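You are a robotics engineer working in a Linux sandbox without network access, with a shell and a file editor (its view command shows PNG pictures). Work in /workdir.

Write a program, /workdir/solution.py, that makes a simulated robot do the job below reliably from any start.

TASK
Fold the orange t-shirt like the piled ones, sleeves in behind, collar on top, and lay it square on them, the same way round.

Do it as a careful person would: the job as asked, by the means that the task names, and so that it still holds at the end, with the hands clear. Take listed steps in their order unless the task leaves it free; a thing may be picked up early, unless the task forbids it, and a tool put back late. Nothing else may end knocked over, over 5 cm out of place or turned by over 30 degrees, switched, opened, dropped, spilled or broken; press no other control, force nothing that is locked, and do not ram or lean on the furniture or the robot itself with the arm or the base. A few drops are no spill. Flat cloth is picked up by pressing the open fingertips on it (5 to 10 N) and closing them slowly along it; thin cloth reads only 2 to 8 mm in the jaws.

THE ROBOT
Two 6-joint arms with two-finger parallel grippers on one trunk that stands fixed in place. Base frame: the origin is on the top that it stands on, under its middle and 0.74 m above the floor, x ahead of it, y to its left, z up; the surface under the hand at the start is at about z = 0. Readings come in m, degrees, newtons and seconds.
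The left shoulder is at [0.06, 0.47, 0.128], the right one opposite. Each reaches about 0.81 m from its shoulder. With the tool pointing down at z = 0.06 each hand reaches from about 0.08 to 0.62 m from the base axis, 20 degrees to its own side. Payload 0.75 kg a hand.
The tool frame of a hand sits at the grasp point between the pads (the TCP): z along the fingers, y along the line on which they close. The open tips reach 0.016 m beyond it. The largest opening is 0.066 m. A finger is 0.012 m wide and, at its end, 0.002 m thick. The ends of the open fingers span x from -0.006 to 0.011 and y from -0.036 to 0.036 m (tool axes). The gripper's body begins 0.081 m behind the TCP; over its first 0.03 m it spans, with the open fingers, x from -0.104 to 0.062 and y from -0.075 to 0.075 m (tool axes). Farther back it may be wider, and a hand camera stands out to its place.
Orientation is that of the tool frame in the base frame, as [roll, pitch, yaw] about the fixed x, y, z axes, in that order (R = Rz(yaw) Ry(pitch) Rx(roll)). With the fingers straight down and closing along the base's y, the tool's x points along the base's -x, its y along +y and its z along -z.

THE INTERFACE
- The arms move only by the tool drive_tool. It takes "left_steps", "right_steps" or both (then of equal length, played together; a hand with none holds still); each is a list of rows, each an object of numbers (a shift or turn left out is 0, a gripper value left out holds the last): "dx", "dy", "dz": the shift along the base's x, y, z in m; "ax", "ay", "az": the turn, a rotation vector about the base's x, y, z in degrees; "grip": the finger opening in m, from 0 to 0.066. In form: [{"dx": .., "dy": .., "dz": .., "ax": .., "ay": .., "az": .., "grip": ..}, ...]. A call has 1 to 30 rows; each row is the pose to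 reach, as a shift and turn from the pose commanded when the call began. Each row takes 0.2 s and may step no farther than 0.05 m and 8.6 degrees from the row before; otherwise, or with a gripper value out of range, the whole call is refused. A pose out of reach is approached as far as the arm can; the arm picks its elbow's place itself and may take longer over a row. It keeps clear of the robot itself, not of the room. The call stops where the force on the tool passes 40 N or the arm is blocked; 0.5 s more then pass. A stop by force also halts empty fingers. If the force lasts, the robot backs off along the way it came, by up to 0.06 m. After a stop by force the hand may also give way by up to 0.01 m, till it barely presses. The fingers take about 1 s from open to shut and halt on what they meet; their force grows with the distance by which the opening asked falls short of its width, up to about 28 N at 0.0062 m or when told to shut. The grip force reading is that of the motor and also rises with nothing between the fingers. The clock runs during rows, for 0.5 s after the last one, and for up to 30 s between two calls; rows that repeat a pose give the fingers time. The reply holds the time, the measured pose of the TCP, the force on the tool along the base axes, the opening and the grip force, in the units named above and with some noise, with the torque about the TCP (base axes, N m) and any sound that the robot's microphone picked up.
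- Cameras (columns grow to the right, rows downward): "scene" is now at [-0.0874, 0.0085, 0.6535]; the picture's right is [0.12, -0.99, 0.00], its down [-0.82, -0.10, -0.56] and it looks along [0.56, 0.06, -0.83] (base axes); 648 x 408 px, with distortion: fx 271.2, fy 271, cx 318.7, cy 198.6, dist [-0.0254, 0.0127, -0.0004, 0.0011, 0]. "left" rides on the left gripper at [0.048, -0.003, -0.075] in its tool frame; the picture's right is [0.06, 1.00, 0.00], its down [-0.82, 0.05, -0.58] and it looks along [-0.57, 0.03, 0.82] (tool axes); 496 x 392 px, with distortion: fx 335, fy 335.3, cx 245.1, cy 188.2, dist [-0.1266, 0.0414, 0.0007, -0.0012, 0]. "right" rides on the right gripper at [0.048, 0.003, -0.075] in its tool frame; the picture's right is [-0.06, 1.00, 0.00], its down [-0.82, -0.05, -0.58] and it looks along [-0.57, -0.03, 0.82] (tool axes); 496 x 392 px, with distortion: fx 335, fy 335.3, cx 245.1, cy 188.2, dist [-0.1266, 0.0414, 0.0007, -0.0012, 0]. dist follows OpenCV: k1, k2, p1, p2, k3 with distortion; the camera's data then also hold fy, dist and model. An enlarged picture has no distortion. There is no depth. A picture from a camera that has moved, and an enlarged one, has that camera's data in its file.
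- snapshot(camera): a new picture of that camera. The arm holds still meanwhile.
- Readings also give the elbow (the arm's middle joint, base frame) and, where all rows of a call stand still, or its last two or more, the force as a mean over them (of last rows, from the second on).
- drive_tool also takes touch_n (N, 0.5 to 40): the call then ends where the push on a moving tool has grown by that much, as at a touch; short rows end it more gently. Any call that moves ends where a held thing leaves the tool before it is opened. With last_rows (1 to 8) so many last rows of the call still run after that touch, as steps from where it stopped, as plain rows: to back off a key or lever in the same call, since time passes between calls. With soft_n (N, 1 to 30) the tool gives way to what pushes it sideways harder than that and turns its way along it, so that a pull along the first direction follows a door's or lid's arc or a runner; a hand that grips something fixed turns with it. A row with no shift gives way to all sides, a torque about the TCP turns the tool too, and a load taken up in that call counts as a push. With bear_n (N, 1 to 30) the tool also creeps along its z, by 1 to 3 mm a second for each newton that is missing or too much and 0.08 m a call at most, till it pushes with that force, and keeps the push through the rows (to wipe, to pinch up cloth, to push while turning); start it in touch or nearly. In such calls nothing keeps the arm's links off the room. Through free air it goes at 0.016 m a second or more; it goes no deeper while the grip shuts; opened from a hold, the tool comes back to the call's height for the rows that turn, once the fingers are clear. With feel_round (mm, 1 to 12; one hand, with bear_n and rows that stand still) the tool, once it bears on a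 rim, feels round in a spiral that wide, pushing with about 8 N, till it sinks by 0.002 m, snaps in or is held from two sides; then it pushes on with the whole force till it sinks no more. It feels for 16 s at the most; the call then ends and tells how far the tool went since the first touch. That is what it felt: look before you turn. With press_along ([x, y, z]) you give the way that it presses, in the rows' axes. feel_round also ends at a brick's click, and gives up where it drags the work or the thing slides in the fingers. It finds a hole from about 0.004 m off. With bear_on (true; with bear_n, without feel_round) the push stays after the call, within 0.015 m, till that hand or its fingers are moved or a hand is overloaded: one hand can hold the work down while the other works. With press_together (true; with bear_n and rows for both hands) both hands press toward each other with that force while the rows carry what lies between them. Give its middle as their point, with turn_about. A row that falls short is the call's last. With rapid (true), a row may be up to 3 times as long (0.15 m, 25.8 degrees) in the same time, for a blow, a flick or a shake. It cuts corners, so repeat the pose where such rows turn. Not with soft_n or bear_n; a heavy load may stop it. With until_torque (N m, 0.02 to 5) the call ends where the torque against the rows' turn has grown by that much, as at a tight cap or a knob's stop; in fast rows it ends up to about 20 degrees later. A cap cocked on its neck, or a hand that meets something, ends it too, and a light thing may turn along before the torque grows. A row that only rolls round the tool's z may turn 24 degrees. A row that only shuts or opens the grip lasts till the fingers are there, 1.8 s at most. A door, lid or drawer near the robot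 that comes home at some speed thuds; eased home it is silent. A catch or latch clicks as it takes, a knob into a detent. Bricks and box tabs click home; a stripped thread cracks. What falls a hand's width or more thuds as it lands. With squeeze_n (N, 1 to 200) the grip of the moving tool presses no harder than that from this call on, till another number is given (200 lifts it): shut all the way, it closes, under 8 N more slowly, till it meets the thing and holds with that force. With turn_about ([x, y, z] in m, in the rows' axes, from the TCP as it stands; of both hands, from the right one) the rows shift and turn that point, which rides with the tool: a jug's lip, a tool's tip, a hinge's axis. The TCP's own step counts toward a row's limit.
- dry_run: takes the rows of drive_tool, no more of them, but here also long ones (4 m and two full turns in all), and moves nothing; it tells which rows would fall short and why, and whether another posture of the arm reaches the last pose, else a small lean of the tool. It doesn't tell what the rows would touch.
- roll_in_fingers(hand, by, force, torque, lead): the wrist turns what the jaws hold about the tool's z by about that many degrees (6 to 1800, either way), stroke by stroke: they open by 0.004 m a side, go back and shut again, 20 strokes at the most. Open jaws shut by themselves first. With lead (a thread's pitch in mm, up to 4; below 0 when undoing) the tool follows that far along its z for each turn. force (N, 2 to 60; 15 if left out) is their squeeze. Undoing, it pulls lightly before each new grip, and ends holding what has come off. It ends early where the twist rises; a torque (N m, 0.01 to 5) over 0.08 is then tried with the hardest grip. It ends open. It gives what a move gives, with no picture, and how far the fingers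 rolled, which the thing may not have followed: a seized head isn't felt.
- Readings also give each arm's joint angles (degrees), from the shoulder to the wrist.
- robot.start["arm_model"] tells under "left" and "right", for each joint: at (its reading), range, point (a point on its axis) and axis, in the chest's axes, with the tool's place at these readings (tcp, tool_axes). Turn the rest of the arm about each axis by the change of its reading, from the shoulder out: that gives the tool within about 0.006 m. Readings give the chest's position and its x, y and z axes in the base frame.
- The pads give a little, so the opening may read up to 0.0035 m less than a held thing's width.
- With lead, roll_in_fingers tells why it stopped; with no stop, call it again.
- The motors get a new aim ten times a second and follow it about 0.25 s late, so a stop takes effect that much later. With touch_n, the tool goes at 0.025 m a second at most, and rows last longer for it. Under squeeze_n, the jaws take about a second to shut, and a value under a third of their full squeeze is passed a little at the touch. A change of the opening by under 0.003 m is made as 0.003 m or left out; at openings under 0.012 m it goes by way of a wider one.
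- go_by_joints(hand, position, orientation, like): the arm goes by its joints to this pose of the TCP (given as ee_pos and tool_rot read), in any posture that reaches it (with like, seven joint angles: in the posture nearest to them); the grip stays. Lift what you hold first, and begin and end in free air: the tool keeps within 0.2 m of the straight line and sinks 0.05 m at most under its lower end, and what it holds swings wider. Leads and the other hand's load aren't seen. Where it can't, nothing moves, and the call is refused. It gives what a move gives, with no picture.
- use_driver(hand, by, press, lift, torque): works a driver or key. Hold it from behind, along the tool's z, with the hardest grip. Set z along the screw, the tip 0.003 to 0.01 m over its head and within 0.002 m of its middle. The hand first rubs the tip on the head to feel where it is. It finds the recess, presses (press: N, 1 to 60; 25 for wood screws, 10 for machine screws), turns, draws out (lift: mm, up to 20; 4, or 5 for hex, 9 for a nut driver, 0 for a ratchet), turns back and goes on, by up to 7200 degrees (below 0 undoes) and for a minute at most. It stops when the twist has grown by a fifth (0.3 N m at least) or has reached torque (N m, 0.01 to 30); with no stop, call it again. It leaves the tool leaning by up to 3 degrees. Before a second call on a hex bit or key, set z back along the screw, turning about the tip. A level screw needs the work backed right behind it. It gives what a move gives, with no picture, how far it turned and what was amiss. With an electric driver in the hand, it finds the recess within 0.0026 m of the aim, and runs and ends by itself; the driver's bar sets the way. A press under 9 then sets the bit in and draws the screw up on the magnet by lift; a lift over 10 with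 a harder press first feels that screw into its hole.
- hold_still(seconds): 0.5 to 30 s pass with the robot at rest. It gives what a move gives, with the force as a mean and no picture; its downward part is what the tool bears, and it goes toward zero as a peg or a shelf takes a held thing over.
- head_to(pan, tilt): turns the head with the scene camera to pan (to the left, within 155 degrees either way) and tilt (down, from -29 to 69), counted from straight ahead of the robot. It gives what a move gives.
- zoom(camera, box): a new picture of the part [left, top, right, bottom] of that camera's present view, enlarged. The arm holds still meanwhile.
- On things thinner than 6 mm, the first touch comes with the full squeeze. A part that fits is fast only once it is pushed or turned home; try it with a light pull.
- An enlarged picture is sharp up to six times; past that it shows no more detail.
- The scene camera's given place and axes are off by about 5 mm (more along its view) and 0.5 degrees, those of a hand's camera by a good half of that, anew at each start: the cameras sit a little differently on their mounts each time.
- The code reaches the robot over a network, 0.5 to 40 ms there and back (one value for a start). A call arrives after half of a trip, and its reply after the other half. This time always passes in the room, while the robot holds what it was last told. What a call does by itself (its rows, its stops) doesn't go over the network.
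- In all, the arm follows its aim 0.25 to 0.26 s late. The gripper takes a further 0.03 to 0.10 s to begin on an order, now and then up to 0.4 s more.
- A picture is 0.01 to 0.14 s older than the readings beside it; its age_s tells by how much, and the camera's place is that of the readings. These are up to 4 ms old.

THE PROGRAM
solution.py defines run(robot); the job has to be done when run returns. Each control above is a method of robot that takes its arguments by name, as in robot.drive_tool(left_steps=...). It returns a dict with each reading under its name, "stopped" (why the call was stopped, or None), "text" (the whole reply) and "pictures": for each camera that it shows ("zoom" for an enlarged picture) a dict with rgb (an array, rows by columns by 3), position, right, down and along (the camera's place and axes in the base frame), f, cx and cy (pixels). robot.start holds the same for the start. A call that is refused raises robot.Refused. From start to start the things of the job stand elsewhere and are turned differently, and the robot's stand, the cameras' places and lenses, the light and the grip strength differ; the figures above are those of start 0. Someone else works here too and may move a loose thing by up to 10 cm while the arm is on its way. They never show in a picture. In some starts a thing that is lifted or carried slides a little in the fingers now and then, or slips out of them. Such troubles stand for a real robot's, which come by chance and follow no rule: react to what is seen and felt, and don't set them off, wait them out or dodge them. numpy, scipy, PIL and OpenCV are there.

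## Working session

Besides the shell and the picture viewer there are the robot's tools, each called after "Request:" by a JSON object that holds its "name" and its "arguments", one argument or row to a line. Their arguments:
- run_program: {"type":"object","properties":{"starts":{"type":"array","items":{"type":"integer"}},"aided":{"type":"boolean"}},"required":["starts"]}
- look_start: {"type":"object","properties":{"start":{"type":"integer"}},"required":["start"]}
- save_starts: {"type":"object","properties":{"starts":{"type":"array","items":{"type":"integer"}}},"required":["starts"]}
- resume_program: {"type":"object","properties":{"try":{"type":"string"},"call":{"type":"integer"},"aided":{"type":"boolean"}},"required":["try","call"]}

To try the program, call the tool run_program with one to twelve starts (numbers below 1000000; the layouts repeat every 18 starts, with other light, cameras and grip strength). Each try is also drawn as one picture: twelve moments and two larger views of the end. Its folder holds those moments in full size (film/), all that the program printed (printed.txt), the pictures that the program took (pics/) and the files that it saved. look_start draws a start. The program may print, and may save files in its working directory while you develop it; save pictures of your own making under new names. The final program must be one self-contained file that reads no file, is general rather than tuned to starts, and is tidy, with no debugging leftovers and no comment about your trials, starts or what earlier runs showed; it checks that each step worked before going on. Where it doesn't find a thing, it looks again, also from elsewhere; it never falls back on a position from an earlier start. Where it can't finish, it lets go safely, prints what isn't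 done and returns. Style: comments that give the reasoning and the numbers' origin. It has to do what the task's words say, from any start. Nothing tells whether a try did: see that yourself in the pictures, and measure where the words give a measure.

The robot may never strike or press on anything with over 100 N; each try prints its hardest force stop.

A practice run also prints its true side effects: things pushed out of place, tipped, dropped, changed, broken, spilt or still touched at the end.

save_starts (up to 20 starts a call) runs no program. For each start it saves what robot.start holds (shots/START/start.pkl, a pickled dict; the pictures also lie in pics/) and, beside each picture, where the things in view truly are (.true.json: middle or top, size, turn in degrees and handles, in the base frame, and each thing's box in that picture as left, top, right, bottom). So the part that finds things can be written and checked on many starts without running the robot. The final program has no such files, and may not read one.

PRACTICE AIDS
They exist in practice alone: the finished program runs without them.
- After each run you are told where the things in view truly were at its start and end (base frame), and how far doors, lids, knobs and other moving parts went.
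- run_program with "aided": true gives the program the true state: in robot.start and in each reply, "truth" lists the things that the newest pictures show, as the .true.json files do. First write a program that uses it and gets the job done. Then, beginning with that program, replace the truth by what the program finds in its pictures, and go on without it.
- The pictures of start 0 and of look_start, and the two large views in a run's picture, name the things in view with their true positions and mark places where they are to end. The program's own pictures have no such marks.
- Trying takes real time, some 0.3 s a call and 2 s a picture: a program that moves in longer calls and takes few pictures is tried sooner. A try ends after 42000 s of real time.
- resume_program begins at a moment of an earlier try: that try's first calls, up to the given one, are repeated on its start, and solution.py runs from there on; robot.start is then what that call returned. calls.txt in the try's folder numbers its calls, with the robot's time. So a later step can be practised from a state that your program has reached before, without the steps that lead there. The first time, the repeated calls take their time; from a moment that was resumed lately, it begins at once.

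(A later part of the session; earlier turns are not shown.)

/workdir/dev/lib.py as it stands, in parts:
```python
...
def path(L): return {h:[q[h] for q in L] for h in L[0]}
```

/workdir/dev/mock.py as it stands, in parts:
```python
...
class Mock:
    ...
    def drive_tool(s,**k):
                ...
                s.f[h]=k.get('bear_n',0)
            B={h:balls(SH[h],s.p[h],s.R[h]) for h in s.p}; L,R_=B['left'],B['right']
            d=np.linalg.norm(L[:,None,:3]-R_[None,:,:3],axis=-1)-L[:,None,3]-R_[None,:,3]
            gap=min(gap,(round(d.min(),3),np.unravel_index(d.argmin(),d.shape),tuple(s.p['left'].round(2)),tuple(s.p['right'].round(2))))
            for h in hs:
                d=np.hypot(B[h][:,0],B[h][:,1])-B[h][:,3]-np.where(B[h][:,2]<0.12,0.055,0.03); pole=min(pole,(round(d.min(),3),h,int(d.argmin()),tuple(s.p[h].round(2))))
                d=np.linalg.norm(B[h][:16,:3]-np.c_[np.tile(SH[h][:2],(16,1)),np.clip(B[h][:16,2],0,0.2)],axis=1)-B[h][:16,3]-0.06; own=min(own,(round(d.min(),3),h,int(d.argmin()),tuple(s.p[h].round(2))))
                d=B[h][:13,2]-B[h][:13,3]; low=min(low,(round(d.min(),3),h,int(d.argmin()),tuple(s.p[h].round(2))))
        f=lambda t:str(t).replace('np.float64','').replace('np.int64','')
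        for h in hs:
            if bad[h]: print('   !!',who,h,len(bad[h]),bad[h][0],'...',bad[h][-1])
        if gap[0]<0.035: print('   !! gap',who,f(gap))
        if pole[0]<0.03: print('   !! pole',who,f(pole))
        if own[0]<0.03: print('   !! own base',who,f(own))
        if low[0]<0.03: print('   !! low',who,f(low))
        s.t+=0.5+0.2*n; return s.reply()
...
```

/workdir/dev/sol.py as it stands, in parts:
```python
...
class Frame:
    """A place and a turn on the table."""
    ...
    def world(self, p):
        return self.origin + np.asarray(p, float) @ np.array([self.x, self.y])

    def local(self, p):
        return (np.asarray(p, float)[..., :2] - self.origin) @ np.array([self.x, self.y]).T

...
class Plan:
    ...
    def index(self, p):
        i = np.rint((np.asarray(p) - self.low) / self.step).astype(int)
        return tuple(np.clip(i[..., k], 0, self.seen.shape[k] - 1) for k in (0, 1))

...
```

```bash
cd /workdir; python dev/topv.py 020 right 0.055; cp view/t.png view/a.png; python dev/topv.py 020 zoom 0.06; for r in runs/020_*; do echo "== $r $(head -1 $r/log.txt)"; grep -E "AGAIN|MOVED|MISSED|Not done|REFUSED|KINK|THIN|RELAY|on pile|ahead|Traceback|   top_z" $r/log.txt | sed 's/np.float64//g' | cut -c1-260; done
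```

```text
== runs/020_start100 {'lead': 0.0, 'taper': 0.0, 'margin': 0.045}
  ahead {'left': (0.005999999999999978), 'right': (-0.007000000000000034)}
  on pile [(0.15099999999999994), (-0.13599999999999993)] [0.167 0.014]
  RELAY 0.012000000000000007
  on pile [(0.13899999999999993), (-0.14999999999999994)] [ 0.1585 -0.01  ]
  on pile [(0.13899999999999993), (-0.14899999999999994)] [ 0.1565 -0.006 ]
   top_z 0.083 neck [0.164, -0.023] corners [[0.161, 0.122], [-0.175, 0.121], [-0.183, -0.147], [0.145, -0.158]] own [[0.122, 0.018], [0.101, -0.101], [0.045, -0.067], [0.02, 0.05]]
== runs/020_start101 {'lead': 0.01, 'taper': 0.02, 'margin': 0.045}
  ahead {'left': (-0.014000000000000044), 'right': (-0.021000000000000043)}
  THIN BITE
  on pile [(0.14499999999999993), (-0.14199999999999993)] [ 0.157 -0.002]
  on pile [(0.14799999999999994), (-0.14099999999999993)] [0.1435 0.014 ]
   top_z 0.08 neck [0.134, 0.002] corners [[0.127, 0.136], [-0.174, 0.135], [-0.208, -0.13], [0.121, -0.132]] own [[0.112, 0.03], [0.089, -0.078], [0.042, -0.039], [0.053, 0.079]]
== runs/020_start102 {'lead': 0.02, 'taper': 0.0, 'margin': 0.045}
  ahead {'left': (0.018999999999999982), 'right': (-0.016500000000000035)}
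  on pile [(0.13899999999999993), (-0.15499999999999994)] [0.1635 0.018 ]
  on pile [(0.13799999999999993), (-0.15499999999999994)] [0.1625 0.014 ]
   top_z 0.073 neck [0.165, 0.019] corners [[0.161, 0.139], [-0.18, 0.12], [-0.168, -0.143], [0.161, -0.119]] own [[0.12, 0.099], [0.122, -0.099], [0.066, -0.081], [0.043, 0.065]]
== runs/020_start103 {'lead': 0.0, 'taper': 0.02, 'margin': 0.045}
  ahead {'left': (0.004999999999999977), 'right': (-0.006000000000000033)}
  THIN BITE
  on pile [(0.14599999999999994), (-0.14599999999999994)] [0.1615 0.014 ]
  on pile [(0.15499999999999994), (-0.14499999999999993)] [0.147 0.022]
   top_z 0.075 neck [0.143, 0.026] corners [[0.128, 0.152], [-0.2, 0.129], [-0.176, -0.126], [0.146, -0.13]] own [[0.085, 0.027], [0.136, -0.08], [0.072, -0.028], [0.028, 0.056]]
== runs/020_start104 {'lead': 0.01, 'taper': 0.0, 'margin': 0.045}
  ahead {'left': (0.0029999999999999706), 'right': (0.011499999999999986)}
  on pile [(0.13899999999999993), (-0.15499999999999994)] [ 0.167 -0.006]
  on pile [(0.13799999999999993), (-0.15599999999999994)] [ 0.165 -0.01 ]
   top_z 0.076 neck [0.176, -0.008] corners [[0.166, 0.133], [-0.158, 0.141], [-0.177, -0.132], [0.153, -0.154]] own [[0.122, 0.082], [0.122, -0.084], [0.084, -0.076], [0.024, 0.074]]
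== runs/020_start105 {'lead': 0.02, 'taper': 0.02, 'margin': 0.045}
  ahead {'left': (0.010999999999999973), 'right': (-0.019000000000000038)}
  on pile [(0.15299999999999994), (-0.14299999999999993)] [0.168 0.022]
  on pile [(0.15499999999999994), (-0.14299999999999993)] [0.1685 0.022 ]
   top_z 0.076 neck [0.151, 0.016] corners [[0.135, 0.148], [-0.198, 0.13], [-0.192, -0.132], [0.139, -0.132]] own [[0.086, 0.055], [0.111, -0.101], [0.036, -0.089], [0.011, 0.038]]
== runs/020_start106 {'lead': 0.0, 'taper': 0.0, 'margin': 0.057}
  MISSED right 2.5
  ahead {'left': (0.010499999999999982), 'right': (-0.016000000000000042)}
  on pile [(0.14499999999999993), (-0.13799999999999993)] [0.1495 0.014 ]
  on pile [(0.14599999999999994), (-0.14099999999999993)] [0.147 0.014]
   top_z 0.081 neck [0.144, -0.004] corners [[0.137, 0.114], [-0.196, 0.128], [-0.193, -0.121], [0.13, -0.15]] own [[0.085, 0.048], [0.101, -0.075], [0.044, -0.073], [0.021, -0.0]]
== runs/020_start107 {'lead': 0.01, 'taper': 0.02, 'margin': 0.057}
  ahead {'left': (0.008999999999999977), 'right': (0.0029999999999999792)}
  THIN BITE
  THIN BITE
  on pile [(0.14399999999999993), (-0.14699999999999994)] [ 0.173 -0.014]
  on pile [(0.14399999999999993), (-0.15699999999999995)] [ 0.156 -0.034]
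   top_z 0.079 neck [0.133, -0.037] corners [[0.127, 0.1], [-0.196, 0.125], [-0.219, -0.118], [0.117, -0.145]] own [[0.07, 0.044], [0.033, -0.12], [0.033, -0.056], [0.008, 0.029]]
== runs/020_start108 {'lead': 0.02, 'taper': 0.0, 'margin': 0.057}
  MISSED right 2.5
  ahead {'left': (0.00799999999999997), 'right': (-0.028000000000000046)}
  on pile [(0.15899999999999995), (-0.13099999999999992)] [0.1615 0.034 ]
  RELAY 0.019800000000000012
  on pile [(0.13799999999999993), (-0.15999999999999995)] [ 0.166 -0.006]
  on pile [(0.13699999999999993), (-0.15999999999999995)] [ 0.166 -0.006]
   top_z 0.078 neck [0.171, -0.015] corners [[0.166, 0.113], [-0.172, 0.111], [-0.172, -0.147], [0.156, -0.165]] own [[0.113, 0.037], [0.135, -0.151], [0.064, -0.098], [0.073, 0.041]]
== runs/020_start109 {'lead': 0.0, 'taper': 0.02, 'margin': 0.057}
  ahead {'left': (-0.020000000000000046), 'right': (-0.004000000000000031)}
  on pile [(0.14199999999999993), (-0.14599999999999994)] [ 0.1685 -0.006 ]
  on pile [(0.14199999999999993), (-0.14499999999999993)] [ 0.1635 -0.002 ]
   top_z 0.076 neck [0.149, -0.004] corners [[0.142, 0.13], [-0.19, 0.139], [-0.195, -0.142], [0.129, -0.139]] own [[0.105, 0.017], [0.107, -0.064], [0.002, -0.054], [-0.005, 0.032]]
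== runs/020_start110 {'lead': 0.01, 'taper': 0.0, 'margin': 0.057}
  ahead {'left': (0.008999999999999977), 'right': (-0.009000000000000032)}
  on pile [(0.14199999999999993), (-0.14599999999999994)] [ 0.17  -0.002]
  on pile [(0.14299999999999993), (-0.14299999999999993)] [0.1655 0.006 ]
   top_z 0.078 neck [0.17, 0.008] corners [[0.156, 0.142], [-0.169, 0.132], [-0.172, -0.14], [0.167, -0.115]] own [[0.125, 0.012], [0.112, -0.07], [0.033, -0.046], [0.075, 0.093]]
== runs/020_start111 {'lead': 0.02, 'taper': 0.02, 'margin': 0.057}
  ahead {'left': (-0.007000000000000043), 'right': (-0.009000000000000027)}
  on pile [(0.15599999999999994), (-0.12799999999999992)] [0.1655 0.03  ]
  RELAY 0.019800000000000012
  on pile [(0.13999999999999993), (-0.15599999999999994)] [0.1715 0.002 ]
  on pile [(0.13999999999999993), (-0.15599999999999994)] [0.1705 0.006 ]
   top_z 0.076 neck [0.169, -0.008] corners [[0.165, 0.125], [-0.174, 0.125], [-0.182, -0.154], [0.161, -0.132]] own [[0.109, -0.011], [0.115, -0.16], [0.056, -0.094], [0.073, 0.046]]
```

View /workdir/view/a.png

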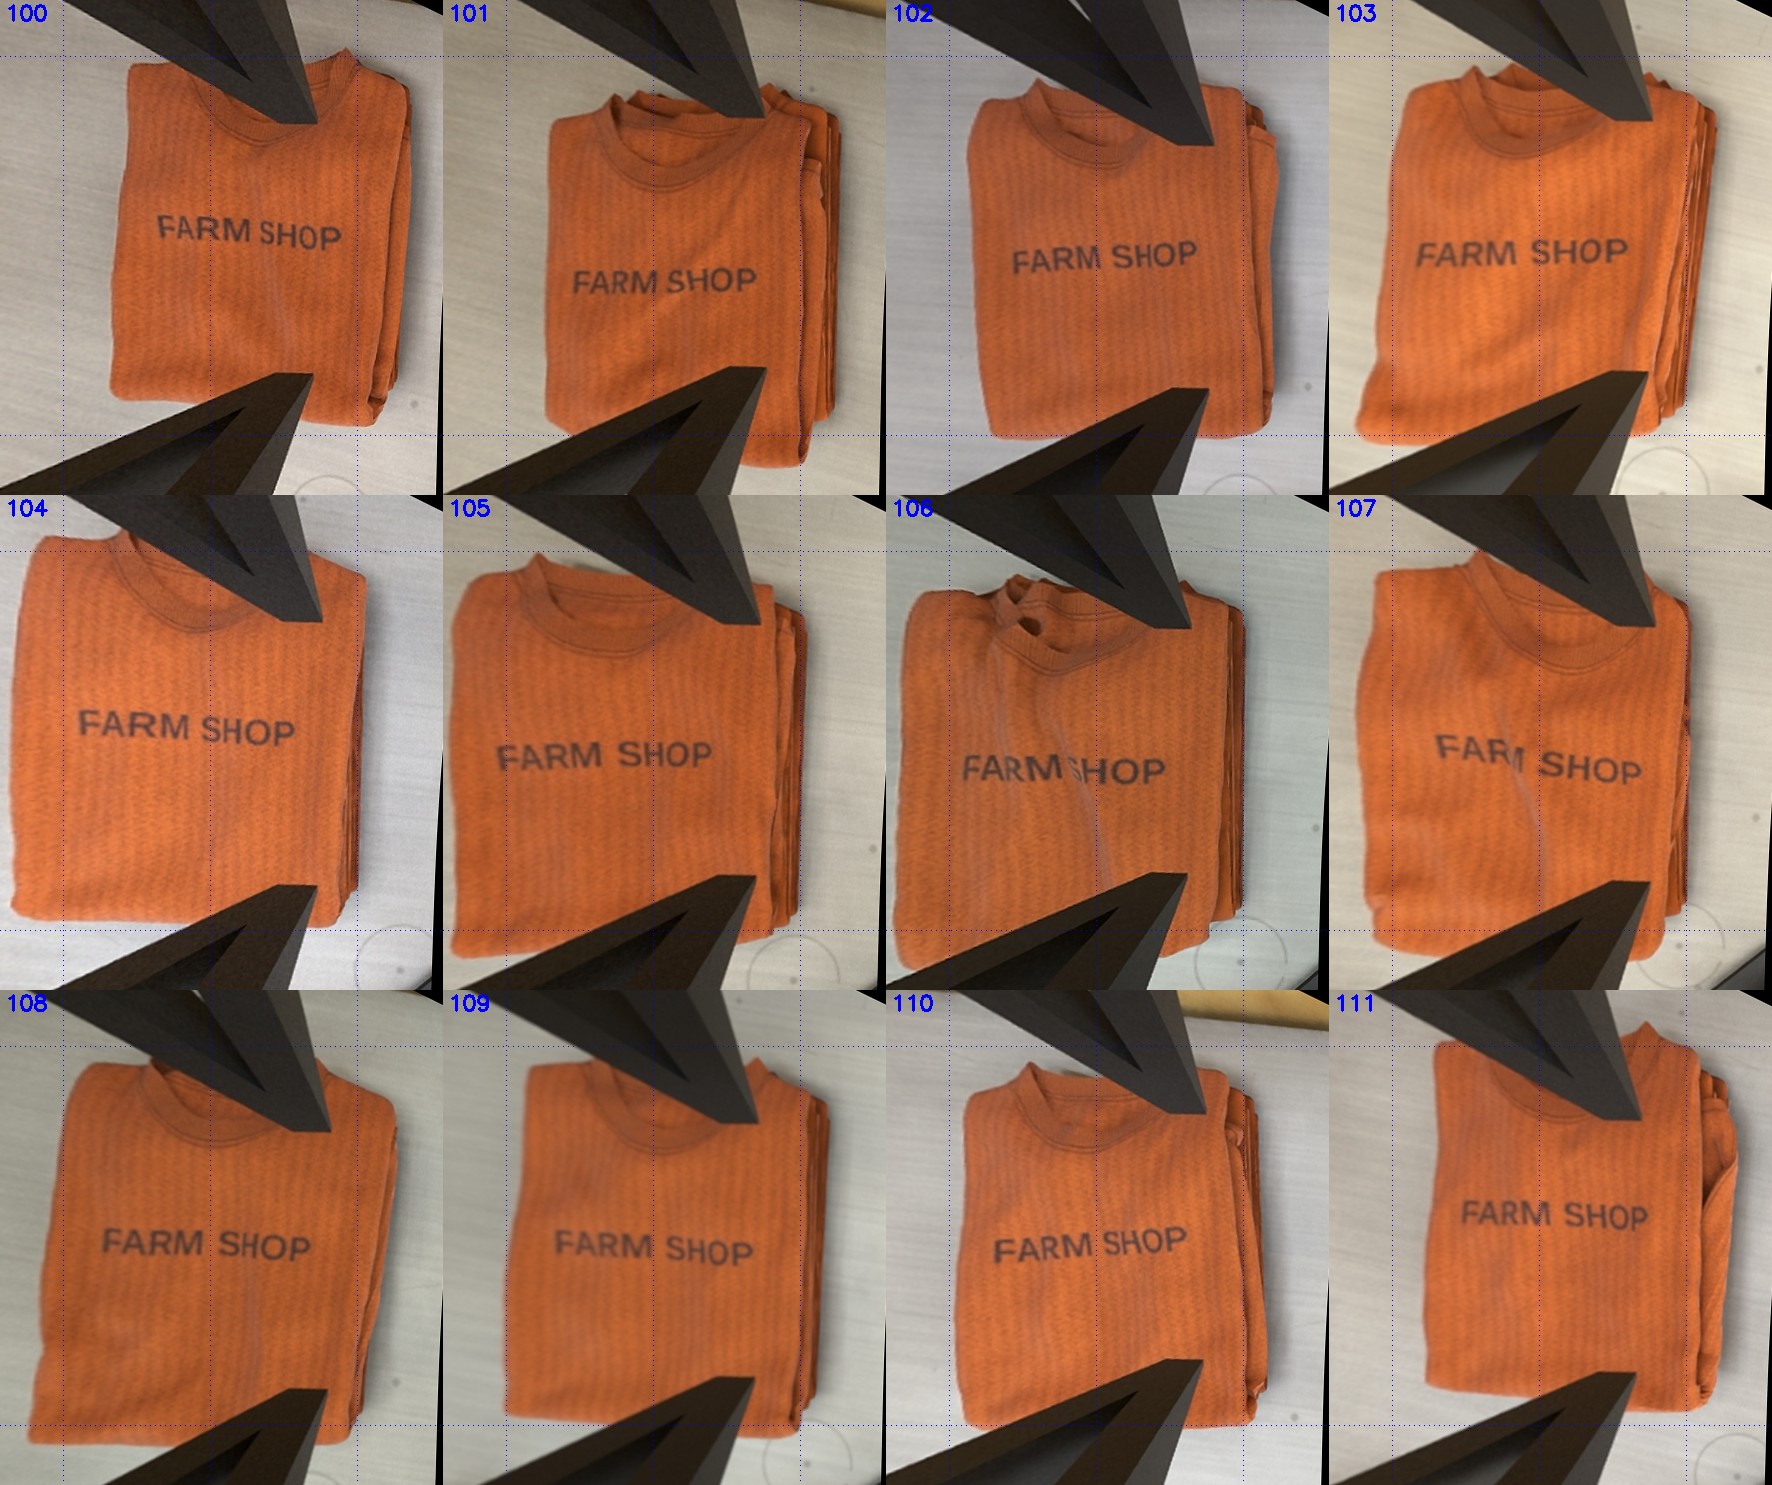

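View /workdir/view/t.png

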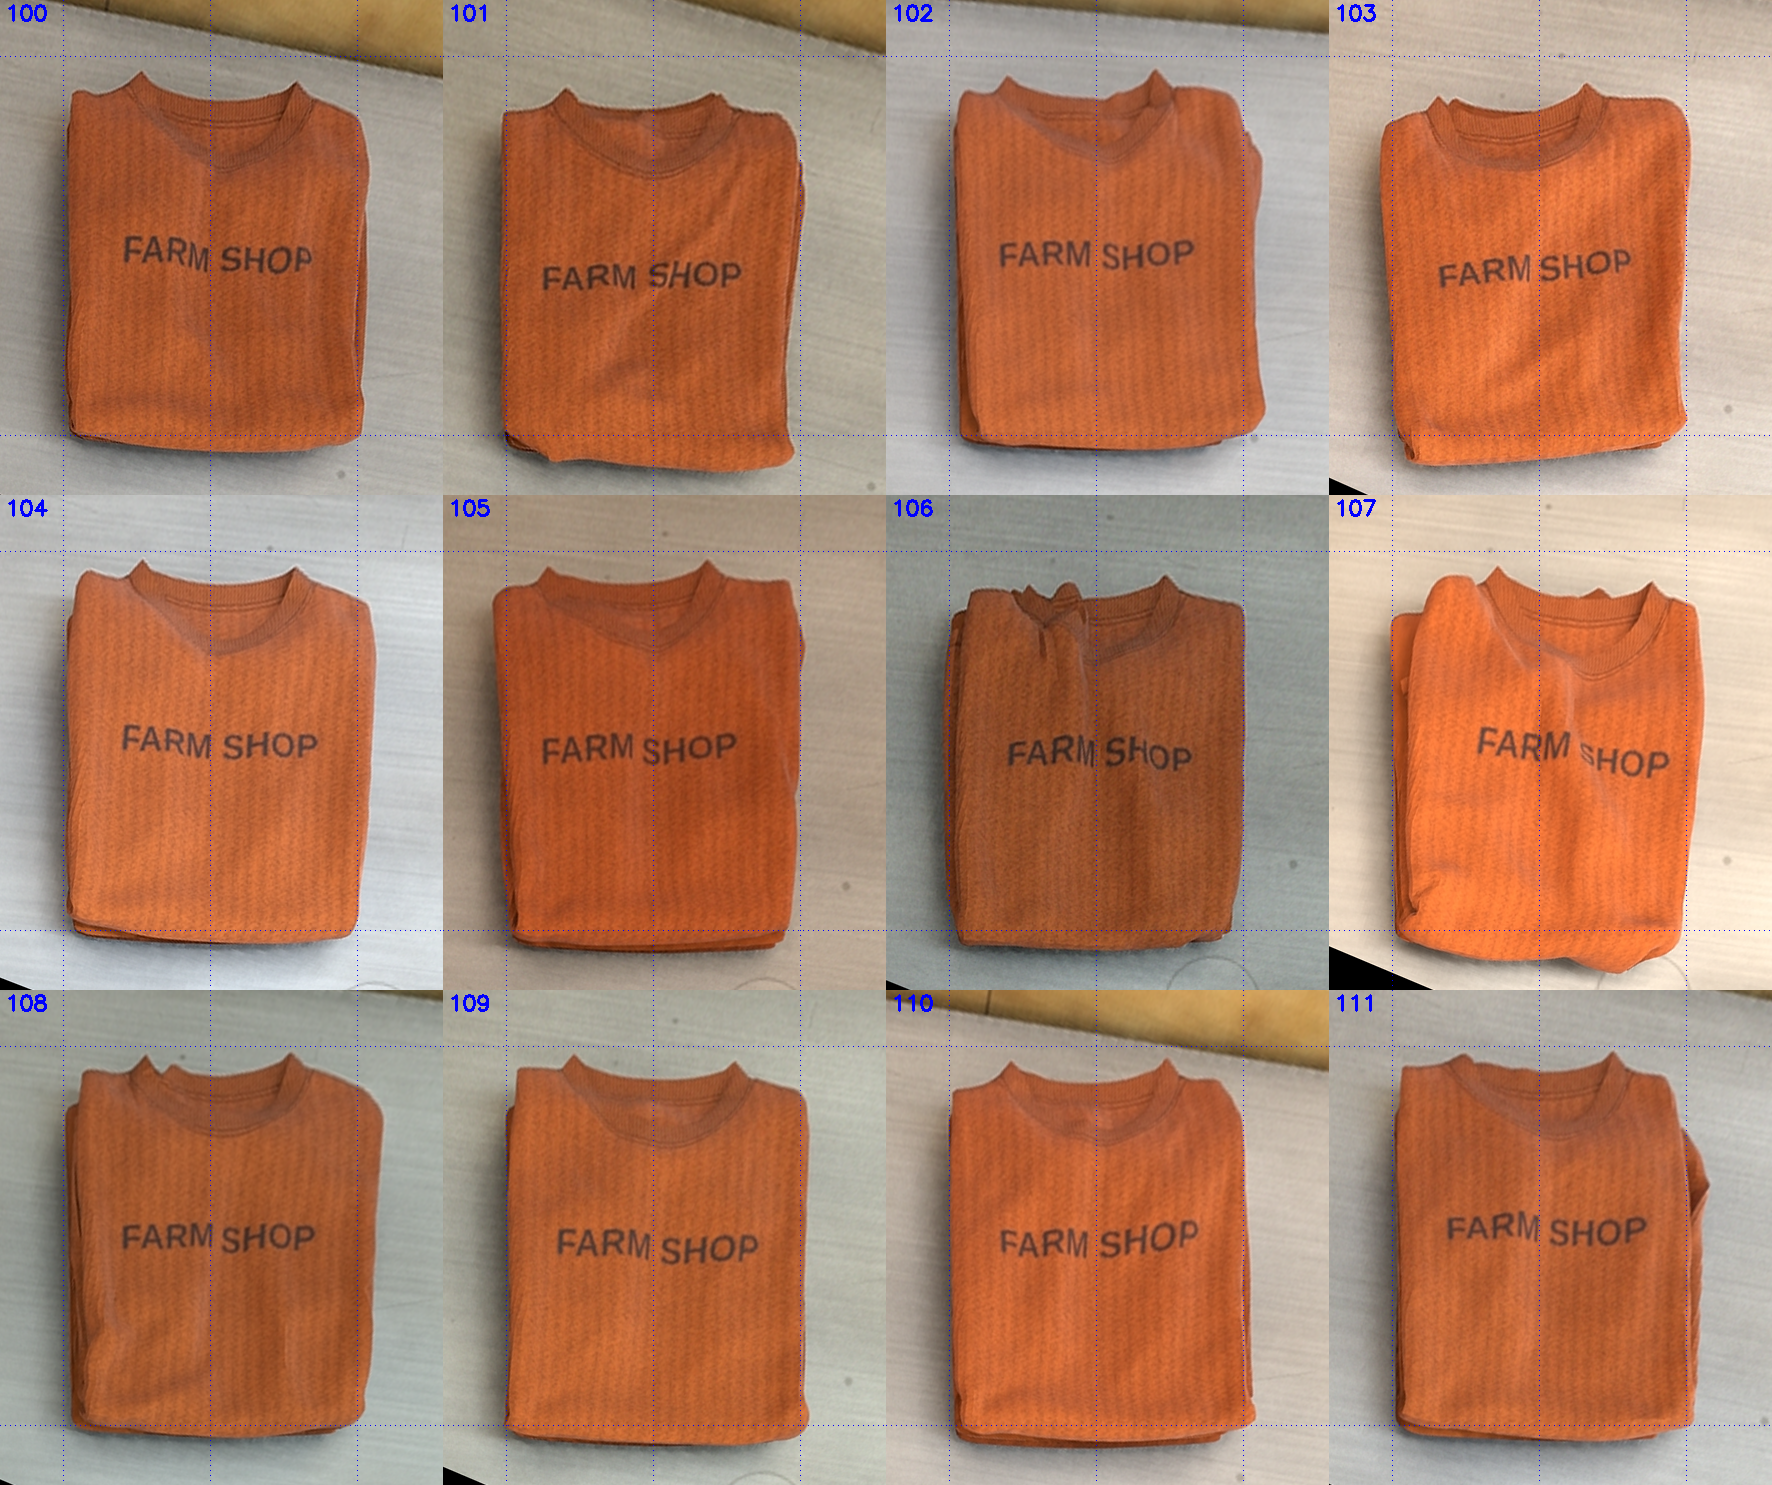

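```bash
cd /workdir; cat > dev/ev.py <<'EOF'
import sys,glob,re,ast,numpy as np
sys.path.insert(0,'/workdir/dev')
import sol
for no in sys.argv[1:]:
  for r in sorted(glob.glob(f'/workdir/runs/{no}_*'),key=lambda r:int(re.findall(r'start(\d+)',r)[0])):
    T=open(r+'/log.txt').read(); L=T.split('\n'); k=[i for i,l in enumerate(L) if l.startswith('PLACED')]
    if not k: continue
    l=L[k[0]]; v=[float(x) for x in re.findall(r'-?\d+\.\d*',l)[:3]]; f=sol.Frame(v[:2],v[2]); p=ast.literal_eval(l[l.index('[(['):]); t=sol.Frame(p[0][0],p[0][1])
    q=L[k[0]+1]; pn=t.local(f.world(ast.literal_eval(re.search(r'neck (\[.*?\])',q)[1]))); pc=t.local(f.world(np.array(ast.literal_eval(re.search(r'corners (\[\[.*?\]\])',q)[1]))))
    pk=[x for x in re.findall(r'Shape .*? length (\S+) widths (\S+) (\S+)',T)]
    w=[re.findall(r'w (\S+)/',x) for x in L if 'take_packet.grasp' in x or 'place.grasp' in x]
    mm=lambda a:np.round(np.array(a)*1000).astype(int).tolist()
    print(re.findall(r'start(.*)',r)[0].ljust(3),'fit',mm(t.local(f.origin)),f'{f.angle-t.angle:4.1f}','low',mm(t.local(p[1][0])) if len(p)>1 else '','neck',mm(pn),mm(pc),'top',re.search(r'top_z (\S+)',q)[1],'packet',pk[-1],w)
EOF
python dev/ev.py 020 019; python - <<'EOF'
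import json,glob
for f in sorted(glob.glob('/workdir/shots/3/pics/*scene.true.json')): print(open(f).read()[:2500])
EOF
```

```text
{"time_s": 0.0, "things": [{"name": "work t-shirt", "centre": [0.417, -0.065, 0.007], "corners": [[0.331, 0.204, 0.014], [0.198, -0.278, 0.01], [0.45, -0.419, 0.007], [0.598, 0.291, 0.002]], "top_z": 0.03, "own_corners": [[0.574, 0.104, 0.002], [0.386, -0.357, 0.002], [0.398, -0.41, 0.008], [0.599, 0.273, 0.018]], "lies_open": 0.46, "neck": [0.37, -0.029, 0.01], "box": [237, 175, 472, 298]}, {"name": "folded work t-shirt", "centre": [0.452, -0.654, 0.029], "size": [0.286, 0.372, 0.02], "yaw": -80.0, "tilt": 0, "foot_top_z": [0.02, 0.039], "box": [478, 171, 643, 273]}, {"name": "folded work t-shirt", "centre": [0.468, -0.65, 0.009], "size": [0.286, 0.372, 0.02], "yaw": -83.0, "tilt": 0, "foot_top_z": [-0.004, 0.022], "box": [477, 184, 636, 272]}]}Traceback (most recent call last):
  File "/workdir/dev/ev.py", line 8, in <module>
    l=L[k[0]]; v=[float(x) for x in re.findall(r'-?\d+\.\d*',l)[:3]]; f=sol.Frame(v[:2],v[2]); p=ast.literal_eval(l[l.index('[(['):]); t=sol.Frame(p[0][0],p[0][1])
                                                                                                                    ~~~~~~~^^^^^^^
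ValueError: substring not found
```

```bash
cd /workdir; grep -h PLACED runs/020_*/log.txt | head -4; python - <<'EOF'
s=open('/workdir/dev/ev.py').read()
s=s.replace("p=ast.literal_eval(l[l.index('[(['):]);","l=[x for x in L[:k[0]+1] if x.startswith(('pile','PLACED')) and x.count('([')>=(4 if x.startswith('pile') else 3)][-1]; p=ast.literal_eval(l[l.index('[(['):]);")
open('/workdir/dev/ev.py','w').write(s)
EOF
python dev/ev.py 020 019
```

```text
PLACED pile Frame([ 0.41  -0.143], 11.1) []
PLACED pile Frame([ 0.441 -0.147], 14.3) []
PLACED pile Frame([ 0.391 -0.16 ], 5.4) []
PLACED pile Frame([ 0.394 -0.165], 9.0) []
100 fit [-26, 218]  9.1 low [15, -4] neck [139, 221] [[113, 364], [-218, 310], [-184, 44], [142, 85]] top 0.083 packet ('0.341', '0.280', '0.292') [['7.7', '7.1']]
101 fit [-15, 235] 10.3 low [15, -1] neck [117, 261] [[86, 391], [-210, 336], [-196, 69], [128, 126]] top 0.08 packet ('0.355', '0.260', '0.268') [['5.8', '7.7'], ['7.0', '7.0']]
102 fit [-44, 236] 14.4 low [16, -10] neck [111, 295] [[77, 411], [-249, 307], [-172, 56], [141, 161]] top 0.073 packet ('0.344', '0.269', '0.288') [['6.3', '8.0']]
103 fit [-6, 131]  5.0 low [15, -2] neck [134, 169] [[108, 293], [-216, 242], [-170, -10], [151, 14]] top 0.075 packet ('0.349', '0.275', '0.280') [['7.6', '5.8'], ['7.6', '6.5']]
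104 fit [-18, 230]  5.2 low [16, -7] neck [158, 238] [[135, 378], [-188, 356], [-182, 83], [148, 91]] top 0.076 packet ('0.343', '0.278', '0.293') [['7.6', '8.7']]
105 fit [17, 245]  1.1 low [16, -1] neck [167, 263] [[149, 395], [-184, 371], [-173, 109], [158, 115]] top 0.076 packet ('0.351', '0.287', '0.306') [['7.8', '7.4']]
106 fit [-3, 238]  4.1 low [16, -5] neck [141, 245] [[126, 362], [-207, 352], [-186, 104], [138, 98]] top 0.081 packet ('0.342', '0.287', '0.304') [['6.4', '7.0']]
107 fit [19, 2] -0.3 low [15, 2] neck [151, -35] [[146, 102], [-177, 128], [-201, -114], [135, -143]] top 0.079 packet ('0.351', '0.276', '0.267') [['4.8', '8.0'], ['3.6', '8.8'], ['5.0', '7.8']]
108 fit [-5, 216]  2.7 low [18, -4] neck [166, 209] [[155, 337], [-182, 319], [-170, 61], [158, 59]] top 0.078 packet ('0.348', '0.269', '0.300') [['7.8', '5.9']]
109 fit [-25, 298] 15.0 low [16, -12] neck [120, 333] [[79, 461], [-244, 383], [-176, 111], [136, 197]] top 0.076 packet ('0.353', '0.287', '0.303') [['7.5', '7.5']]
110 fit [-23, 217]  9.0 low [15, -7] neck [144, 251] [[109, 382], [-211, 321], [-171, 52], [160, 130]] top 0.078 packet ('0.352', '0.268', '0.303') [['6.7', '8.4']]
111 fit [-13, 254]  6.6 low [17, -2] neck [155, 265] [[136, 397], [-201, 358], [-176, 80], [162, 141]] top 0.076 packet ('0.351', '0.280', '0.295') [['8.5', '7.4']]
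0   fit [4, 215]  4.3 low [17, -3] neck [156, 234] [[134, 355], [-193, 333], [-182, 73], [102, 20]] top 0.076 packet ('0.345', '0.291', '0.287') [['6.1', '5.0']]
2   fit [-21, 190] 10.0 low [15, -4] neck [131, 251] [[89, 376], [-220, 312], [-158, 31], [146, 91]] top 0.075 packet ('0.347', '0.280', '0.298') [['6.4', '7.2']]
3   fit [1, 247]  2.1 low [17, 1] neck [155, 255] [[126, 402], [-192, 365], [-180, 96], [149, 116]] top 0.079 packet ('0.352', '0.277', '0.297') [['6.9', '8.3']]
5   fit [-45, 264] 17.1 low [18, -7] neck [106, 324] [[40, 457], [-259, 349], [-176, 75], [140, 192]] top 0.076 packet ('0.350', '0.275', '0.300') [['7.8', '7.6']]
6   fit [-3, 216]  1.0 low [15, 0] neck [152, 219] [[152, 336], [-174, 346], [-203, 96], [94, 36]] top 0.082 packet ('0.337', '0.295', '0.280') [['6.8', '3.4']]
7   fit [0, 249]  3.0 low [15, -2] neck [151, 259] [[118, 414], [-192, 369], [-178, 100], [141, 97]] top 0.075 packet ('0.346', '0.268', '0.311') [['7.7', '8.8']]
9   fit [2, 200]  1.9 low [15, -2] neck [152, 188] [[130, 345], [-193, 294], [-173, 36], [139, 56]] top 0.081 packet ('0.344', '0.285', '0.293') [['6.6', '6.8']]
11  fit [-37, 278] 13.0 low [16, -5] neck [115, 328] [[61, 463], [-240, 375], [-176, 101], [142, 179]] top 0.074 packet ('0.339', '0.284', '0.301') [['6.8', '7.7']]
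12  fit [-60, 258] 19.5 low [16, -6] neck [86, 345] [[25, 461], [-274, 335], [-186, 80], [126, 195]] top 0.083 packet ('0.344', '0.274', '0.303') [['7.3', '8.1']]
13  fit [-71, 291] 28.9 low [15, -6] neck [75, 374] [[-26, 489], [-304, 331], [-172, 94], [133, 238]] top 0.073 packet ('0.342', '0.277', '0.314') [['6.8', '6.0']]
15  fit [-4, 243]  1.0 low [15, -1] neck [157, 263] [[122, 404], [-186, 368], [-176, 93], [151, 115]] top 0.075 packet ('0.342', '0.273', '0.320') [['8.0', '6.3']]
16  fit [3, 242]  1.9 low [16, -4] neck [157, 242] [[139, 376], [-193, 367], [-192, 113], [147, 96]] top 0.08 packet ('0.348', '0.307', '0.311') [['7.4', '7.4']]
```

```bash
cd /workdir; grep -h -E "^pile|PLACED" runs/020_start100/log.txt runs/020_start104/log.txt | cut -c1-200
```

```text
pile Frame([ 0.432 -0.577], -4.8) 0.85 top Frame([ 0.421 -0.563], -5.1) [([0.432, -0.585], -4.0), ([0.448, -0.599], -7.0)]
pile Frame([ 0.432 -0.577], -4.9) 0.86 top Frame([ 0.42  -0.562], -4.9) [([0.432, -0.585], -4.0), ([0.448, -0.599], -7.0)]
pile Frame([ 0.443 -0.351], 1.8) 0.99 top Frame([ 0.432 -0.343], 1.6) [([0.444, -0.36], 2.0), ([0.459, -0.363], 0.0)]
pile Frame([ 0.421 -0.146], 11.0) 1.0 top Frame([ 0.41  -0.143], 11.0) []
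pile Frame([ 0.421 -0.146], 11.1) 1.0 top Frame([ 0.41  -0.143], 11.1) []
pile Frame([ 0.421 -0.147], 11.5) 1.0 top Frame([ 0.409 -0.143], 10.7) []
PLACED pile Frame([ 0.41  -0.143], 11.1) []
pile Frame([ 0.417 -0.146], 10.7) 0.93 top Frame([ 0.404 -0.153], 9.8) []
pile Frame([ 0.431 -0.243], 4.4) 0.92 top Frame([ 0.416 -0.244], 3.5) [([0.436, -0.25], 5.0)]
pile Frame([ 0.44  -0.398], -0.1) 0.88 top Frame([ 0.421 -0.395], -1.0) [([0.442, -0.404], 1.0), ([0.457, -0.398], 1.0)]
pile Frame([ 0.44  -0.583], -2.7) 0.75 top Frame([ 0.42  -0.566], -2.7) [([0.442, -0.58], -1.0), ([0.458, -0.576], -2.0)]
pile Frame([ 0.361 -0.683], -19.0) 0.91 top Frame([ 0.348 -0.669], -19.1) [([0.363, -0.674], -19.0), ([0.374, -0.676], -21.0)]
pile Frame([ 0.361 -0.682], -18.8) 0.91 top Frame([ 0.348 -0.668], -19.2) [([0.363, -0.674], -19.0), ([0.374, -0.676], -21.0)]
pile Frame([ 0.403 -0.404], 0.2) 1.0 top Frame([ 0.393 -0.396], 0.1) [([0.405, -0.397], 1.0), ([0.421, -0.404], -1.0)]
pile Frame([ 0.393 -0.17 ], 6.6) 1.0 top Frame([ 0.383 -0.167], 6.2) []
pile Frame([ 0.393 -0.17 ], 6.6) 1.0 top Frame([ 0.383 -0.167], 6.2) []
pile Frame([ 0.393 -0.17 ], 6.5) 1.0 top Frame([ 0.378 -0.167], 6.1) []
PLACED pile Frame([ 0.383 -0.167], 6.2) []
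pile Frame([ 0.392 -0.169], 5.3) 0.96 top Frame([ 0.385 -0.178], 3.7) []
pile Frame([ 0.398 -0.439], -1.9) 0.87 top Frame([ 0.386 -0.44 ], -2.3) [([0.398, -0.427], 0.0), ([0.415, -0.423], 0.0)]
pile Frame([ 0.361 -0.697], -15.6) 0.79 top Frame([ 0.345 -0.687], -15.1) [([0.363, -0.677], -13.0), ([0.379, -0.677], -14.0)]
```

```bash
cd /workdir; ls runs/020_start100 runs/020_start100/film; ls runs/020_start100/pics | tail -5; tail -5 runs/020_start100/printed.txt; tail -3 runs/020_start100/calls.txt; cat dev/fin.py; cat $(ls runs/020_start100/pics/*.json | tail -1) | head -c 1500
```

```text
runs/020_start100:
calls.txt
film
film.png
log.txt
pics
printed.txt
solution.py

runs/020_start100/film:
00_0s.png
01_30s.png
02_70s.png
03_103s.png
04_136s.png
05_179s.png
06_212s.png
07_232s.png
08_250s.png
09_280s.png
10_312s.png
11_327s.png
266_scene.png
273_scene.json
273_scene.png
274_scene.json
274_scene.png
251 326.9 s head_to
252 326.9 s snapshot
253 327.2 s snapshot
import sys,glob,re
sys.path.insert(0,'/workdir/dev')
from util import *
# fin.py runno starts|all : per start, hanging packet, right and left oblique views after placing
no=sys.argv[1]; runs=sorted(glob.glob(f'/workdir/runs/{no}_*'),key=lambda r:int(re.findall(r'start(\d+)',r)[0]))
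if sys.argv[2]!='all': runs=[r for r in runs if re.findall(r'start(\d+)',r)[0] in sys.argv[2].split(',')]
rows=[]
for r in runs:
    fs=sorted(glob.glob(r+'/pics/*.png')); z=[i for i,f in enumerate(fs) if 'zoom' in f]
    if not z: continue
    sel=fs[z[0]+1:z[0]+3]; ims=[cv2.imread(f) for f in sel]
    for im,f in zip(ims,sel): cv2.putText(im,re.findall(r'start(\d+)',r)[0]+':'+f.split('/')[-1][:9],(3,14),0,0.5,(255,0,0),2)
    rows.append(np.hstack(ims))
while len(rows)%2: rows.append(np.zeros_like(rows[0]))
cv2.imwrite('/workdir/view/g.png',np.vstack([np.hstack(rows[i:i+2]) for i in range(0,len(rows),2)]))
{"position": [-0.0892, -0.0434, 0.6672], "right": [-0.5229, -0.8524, 0.0], "down": [-0.6124, 0.3756, -0.6956], "along": [0.593, -0.3637, -0.7184], "f": 314.4, "cx": 318.7, "cy": 198.6, "fy": 314.2, "dist": [-0.0254, 0.0127, -0.0004, 0.0011, 0], "model": "radial", "age_s": 0.118}
```

```bash
cd /workdir; cat > dev/ev.py <<'EOF'
import sys,glob,re,ast,numpy as np
sys.path.insert(0,'/workdir/dev')
import sol
E={100:([[0.556,-0.55],[0.53,-0.671],[0.477,-0.634],[0.455,-0.516],[0.595,-0.593]],(0.442,-0.58),-91,(0.412,-0.581)),
101:([[0.577,-0.651],[0.543,-0.755],[0.499,-0.711],[0.522,-0.595],[0.596,-0.681]],(0.455,-0.674),-95,(0.418,-0.668)),
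102:([[0.476,-0.542],[0.459,-0.739],[0.404,-0.716],[0.395,-0.569],[0.513,-0.627]],(0.355,-0.622),-95,(0.332,-0.63)),
103:([[0.456,-0.618],[0.517,-0.72],[0.448,-0.672],[0.398,-0.594],[0.515,-0.613]],(0.379,-0.649),-83,(0.343,-0.648)),
104:([[0.491,-0.625],[0.452,-0.787],[0.416,-0.77],[0.395,-0.61],[0.521,-0.726]],(0.363,-0.677),-103,(0.345,-0.675)),
105:([[0.524,-0.59],[0.508,-0.747],[0.438,-0.716],[0.446,-0.587],[0.575,-0.645]],(0.408,-0.619),-105,(0.395,-0.611)),
106:([[0.48,-0.619],[0.454,-0.74],[0.4,-0.719],[0.403,-0.642],[0.518,-0.688]],(0.375,-0.64),-110,(0.348,-0.627)),
107:([[0.463,-0.6],[0.397,-0.755],[0.408,-0.691],[0.4,-0.602],[0.511,-0.693]],(0.369,-0.629),-101,(0.329,-0.628)),
108:([[0.497,-0.537],[0.519,-0.726],[0.449,-0.673],[0.455,-0.535],[0.554,-0.589]],(0.389,-0.588),-89,(0.373,-0.599)),
109:([[0.51,-0.589],[0.534,-0.667],[0.431,-0.686],[0.4,-0.605],[0.558,-0.597]],(0.401,-0.64),-73,(0.381,-0.648)),
110:([[0.577,-0.585],[0.565,-0.669],[0.485,-0.645],[0.526,-0.505],[0.622,-0.59]],(0.459,-0.595),-89,(0.437,-0.599)),
111:([[0.56,-0.651],[0.573,-0.801],[0.511,-0.737],[0.523,-0.595],[0.621,-0.646]],(0.448,-0.657),-87,(0.431,-0.664))}
for n,(pts,c,yaw,mid) in E.items():
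    T=open(f'/workdir/runs/020_start{n}/log.txt').read(); L=T.split('\n'); k=[i for i,l in enumerate(L) if l.startswith('PLACED')][0]
    q=L[k+1]; g=lambda key:np.array(ast.literal_eval(re.search(key+r' (\[\[.*?\]\]|\[.*?\])',q)[1]))
    A=np.vstack([g('own'),g('neck')]); t=sol.Frame(c,yaw+90); B=t.local(np.array(pts))
    a,b=A-A.mean(0),B-B.mean(0); th=np.arctan2((a[:,0]*b[:,1]-a[:,1]*b[:,0]).sum(),(a*b).sum()); f=sol.Frame((0,0),np.degrees(th)); f=sol.Frame(B.mean(0)-f.world(A.mean(0)),f.angle)
    mm=lambda a:np.round(np.array(a)*1000).astype(int).tolist()
    print(n,'my frame in true',mm(f.origin),f'{f.angle:4.1f}','res',mm(np.abs(f.world(A)-B).max()),'mid',mm(t.local(mid)),'neck',mm(B[-1]),'corners',mm(f.world(g('corners'))),'foot',re.findall(r'foot (\{.*\})',T)[-1].replace('array','')[:10] and [round(np.median(ast.literal_eval(x) or [np.nan])*1000) for x in re.findall(r'array\((\[.*?\])',re.findall(r'foot (\{.*\})',T)[-1]) if x!='[]'])
EOF
python dev/ev.py
```

```text
100 my frame in true [-9, 14] -0.8 res 2 mid [-30, -2] neck [153, -10] corners [[153, 134], [-183, 138], [-194, -130], [134, -146]] foot [-3, -5]
101 my frame in true [6, 6] -1.0 res 1 mid [-37, 3] neck [141, 5] corners [[136, 140], [-165, 144], [-204, -120], [125, -128]] foot [6, 8]
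102 my frame in true [-8, -8] -0.6 res 1 mid [-22, -10] neck [158, 9] corners [[155, 130], [-187, 114], [-177, -149], [152, -128]] foot [-18, -8]
103 my frame in true [-5, -2] -2.0 res 1 mid [-36, 5] neck [139, 19] corners [[128, 145], [-200, 134], [-185, -122], [136, -137]] foot [-11, 0]
104 my frame in true [-10, -1] -0.9 res 1 mid [-18, -2] neck [165, -12] corners [[158, 129], [-166, 142], [-189, -130], [141, -158]] foot [-4, -15]
105 my frame in true [18, 3]  0.1 res 1 mid [-15, 4] neck [168, 18] corners [[153, 151], [-180, 132], [-174, -130], [157, -129]] foot [2, 14]
106 my frame in true [7, 7]  0.2 res 1 mid [-30, 3] neck [151, 4] corners [[143, 122], [-190, 135], [-186, -114], [137, -142]] foot [-2, 2]
107 my frame in true [18, 2]  0.1 res 1 mid [-39, -7] neck [152, -36] corners [[144, 102], [-179, 127], [-201, -116], [135, -143]] foot [12]
108 my frame in true [-6, 12] -0.5 res 1 mid [-16, -11] neck [165, -4] corners [[161, 124], [-177, 125], [-179, -133], [149, -154]] foot [-8, -2]
109 my frame in true [14, 1] -1.0 res 0 mid [-21, -2] neck [163, -5] corners [[158, 129], [-174, 144], [-184, -137], [140, -140]] foot [10, 11]
110 my frame in true [-7, -4] -0.5 res 1 mid [-22, -4] neck [163, 2] corners [[150, 137], [-175, 129], [-180, -143], [159, -120]] foot [-13, -8]
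111 my frame in true [4, 12] -0.8 res 1 mid [-17, -6] neck [173, 2] corners [[171, 135], [-168, 139], [-180, -140], [163, -122]] foot [-2, 1]
```

```bash
cd /workdir; cat dev/st.py; cat dev/ph.py; python dev/st.py 020 106,107 6 0.0016 0.08 0.68 -0.40 0.50 'first_side|smooth|second_side|line_up|halve|aside|packet'
```

```text
import sys,glob,re
sys.path.insert(0,'/workdir/dev')
from util import *
# st.py runno starts|all cols res x0 x1 y0 y1 step : top view of the first Shape after the last call of that step
no=sys.argv[1]; runs=sorted(glob.glob(f'/workdir/runs/{no}_*'),key=lambda r:int(re.findall(r'start(\d+)',r)[0]))
if sys.argv[2]!='all': runs=[r for r in runs if re.findall(r'start(\d+)',r)[0] in sys.argv[2].split(',')]
cols=int(sys.argv[3]); res,x0,x1,y0,y1=map(float,sys.argv[4:9]); ims=[]
for r in runs:
  for step in sys.argv[9].split(','):
    L=open(r+'/log.txt').read().split('\n'); fs=[f for f in sorted(glob.glob(r+'/pics/*_scene.png')) if not f.split('/')[-1].startswith('000')]
    k=-1; f=None; armed=False
    for i,l in enumerate(L):
        if re.match(r'\s*\d+ \S*'+step,l): armed=True
        if '[scene]' in l:
            k+=1
            if armed and L[i+1].startswith('Shape'): f=fs[k]; armed=False
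    if f:
        im=top(load(f),0.008,(x0,x1),(y0,y1),res); cv2.putText(im,re.findall(r'start(\d+)',r)[0]+':'+f.split('/')[-1][:3],(30,34),0,0.6,(255,0,0),2); ims.append(im)
while len(ims)%cols: ims.append(np.zeros_like(ims[0]))
cv2.imwrite('/workdir/view/t.png',np.vstack([np.hstack(ims[i:i+cols]) for i in range(0,len(ims),cols)]))
import sys,glob,re,cv2,numpy as np
# ph.py runno starts|all width step cams [box x0,y0,x1,y1]: per start, the pictures taken right after calls of that step
no=sys.argv[1]; runs=sorted(glob.glob(f'/workdir/runs/{no}_*'),key=lambda r:int(re.findall(r'start(\d+)',r)[0]))
if sys.argv[2]!='all': runs=[r for r in runs if re.findall(r'start(\d+)',r)[0] in sys.argv[2].split(',')]
w=int(sys.argv[3]); rows=[]; box=[int(v) for v in sys.argv[6].split(',')] if len(sys.argv)>6 and sys.argv[6]!='-' else None
pick=[int(v) for v in sys.argv[7].split(',')] if len(sys.argv)>7 else None
per=int(sys.argv[8]) if len(sys.argv)>8 else 1
for r in runs:
    fs=[f for f in sorted(glob.glob(r+'/pics/*.png')) if not f.split('/')[-1].startswith('000')]; k=-1; last=''; sel=[]
    for l in open(r+'/log.txt'):
        m=re.match(r'\s*\d+ (\S+)\s+t=',l)
        if m: last=m[1]
        m=re.match(r'\s*\d+   \[(\w+)\]',l)
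        if m:
            k+=1
            if re.search(sys.argv[4],last) and m[1] in sys.argv[5]: sel.append(fs[k])
    if pick: sel=[sel[i] for i in pick if -len(sel)<=i<len(sel)]
    ims=[]
    for f in sel:
        im=cv2.imread(f)
        if box and 'scene' in f: im=im[box[1]:box[3],box[0]:box[2]]
        h=int(w*(0.66 if not box else (box[3]-box[1])/(box[2]-box[0]))); s=min(w/im.shape[1],h/im.shape[0]); im=cv2.resize(im,None,fx=s,fy=s,interpolation=cv2.INTER_AREA if s<1 else cv2.INTER_CUBIC)[:h,:w]
        im=cv2.copyMakeBorder(im,0,h-im.shape[0],0,w-im.shape[1],0); cv2.putText(im,re.findall(r'start(\d+)',r)[0]+':'+f.split('/')[-1][:3],(3,14),0,0.5,(255,0,0),2); ims.append(im)
    if ims: rows.append(np.hstack(ims))
rows=[np.hstack(rows[i:i+per]) for i in range(0,len(rows),per)]
W=max(r.shape[1] for r in rows)
cv2.imwrite('/workdir/view/g.png',np.vstack([cv2.copyMakeBorder(r,0,0,0,W-r.shape[1],0) for r in rows]))
```

View /workdir/view/t.png

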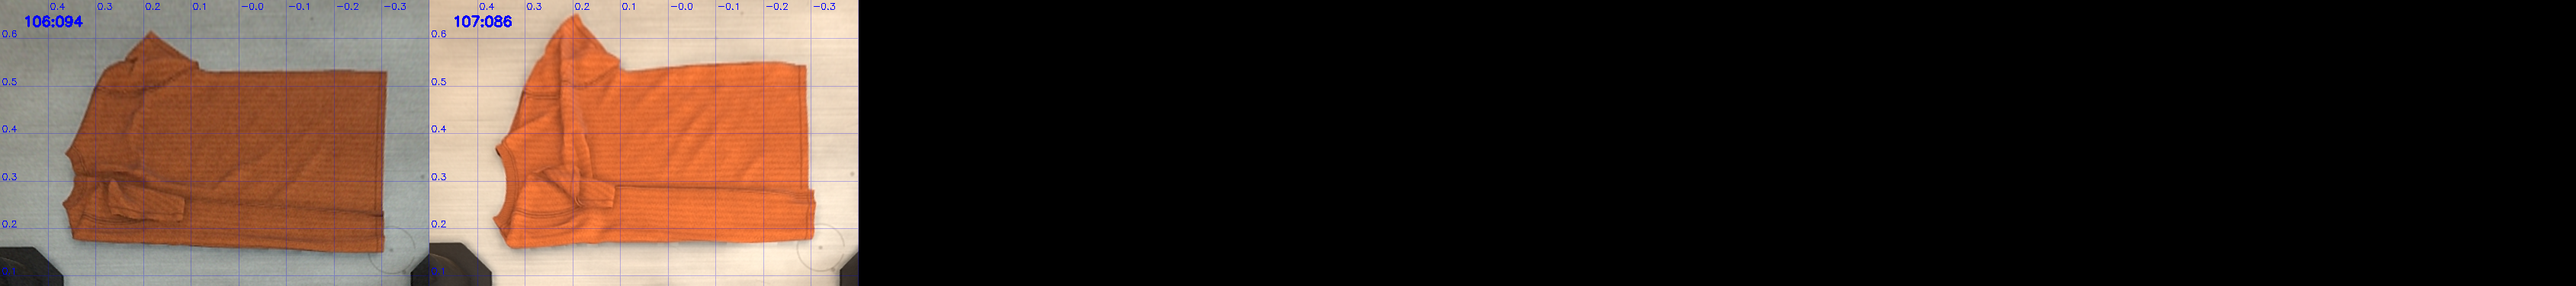

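```bash
cd /workdir; python dev/st.py 020 all 4 0.0016 0.10 0.68 -0.36 0.42 'first_side'; cp view/t.png view/a.png; python dev/st.py 020 all 4 0.0016 0.10 0.56 -0.36 0.42 'second_side'; cp view/t.png view/b.png; python dev/st.py 020 all 6 0.0013 0.10 0.52 -0.05 0.36 'halve'; for r in runs/020_*; do echo $r $(grep -E "kink|KINK" $r/log.txt) $(grep -c smooth $r/log.txt); done
```

```text
runs/020_start100 kink (0.10599999999999996, 0.0) 3
runs/020_start101 kink (0.11299999999999996, 0.00013333333333333253) 0
runs/020_start102 kink (0.07499999999999993, 0.0006666666666666626) 3
runs/020_start103 kink (0.12699999999999997, 0.0) 3
runs/020_start104 kink (0.08099999999999993, 0.004533333333333334) 3
runs/020_start105 kink (0.07699999999999993, 0.0013333333333333391) 0
runs/020_start106 kink (0.10299999999999995, 0.0014666666666666717) 3
runs/020_start107 kink (0.11199999999999996, 0.004933333333333331) 3
runs/020_start108 kink (0.09599999999999995, 0.0009333333333333277) 3
runs/020_start109 kink (0.07999999999999993, 0.0016000000000000042) 0
runs/020_start110 kink (0.08399999999999994, 0.0013333333333333391) 0
runs/020_start111 kink (0.07099999999999992, 0.0013333333333333322) 0
```

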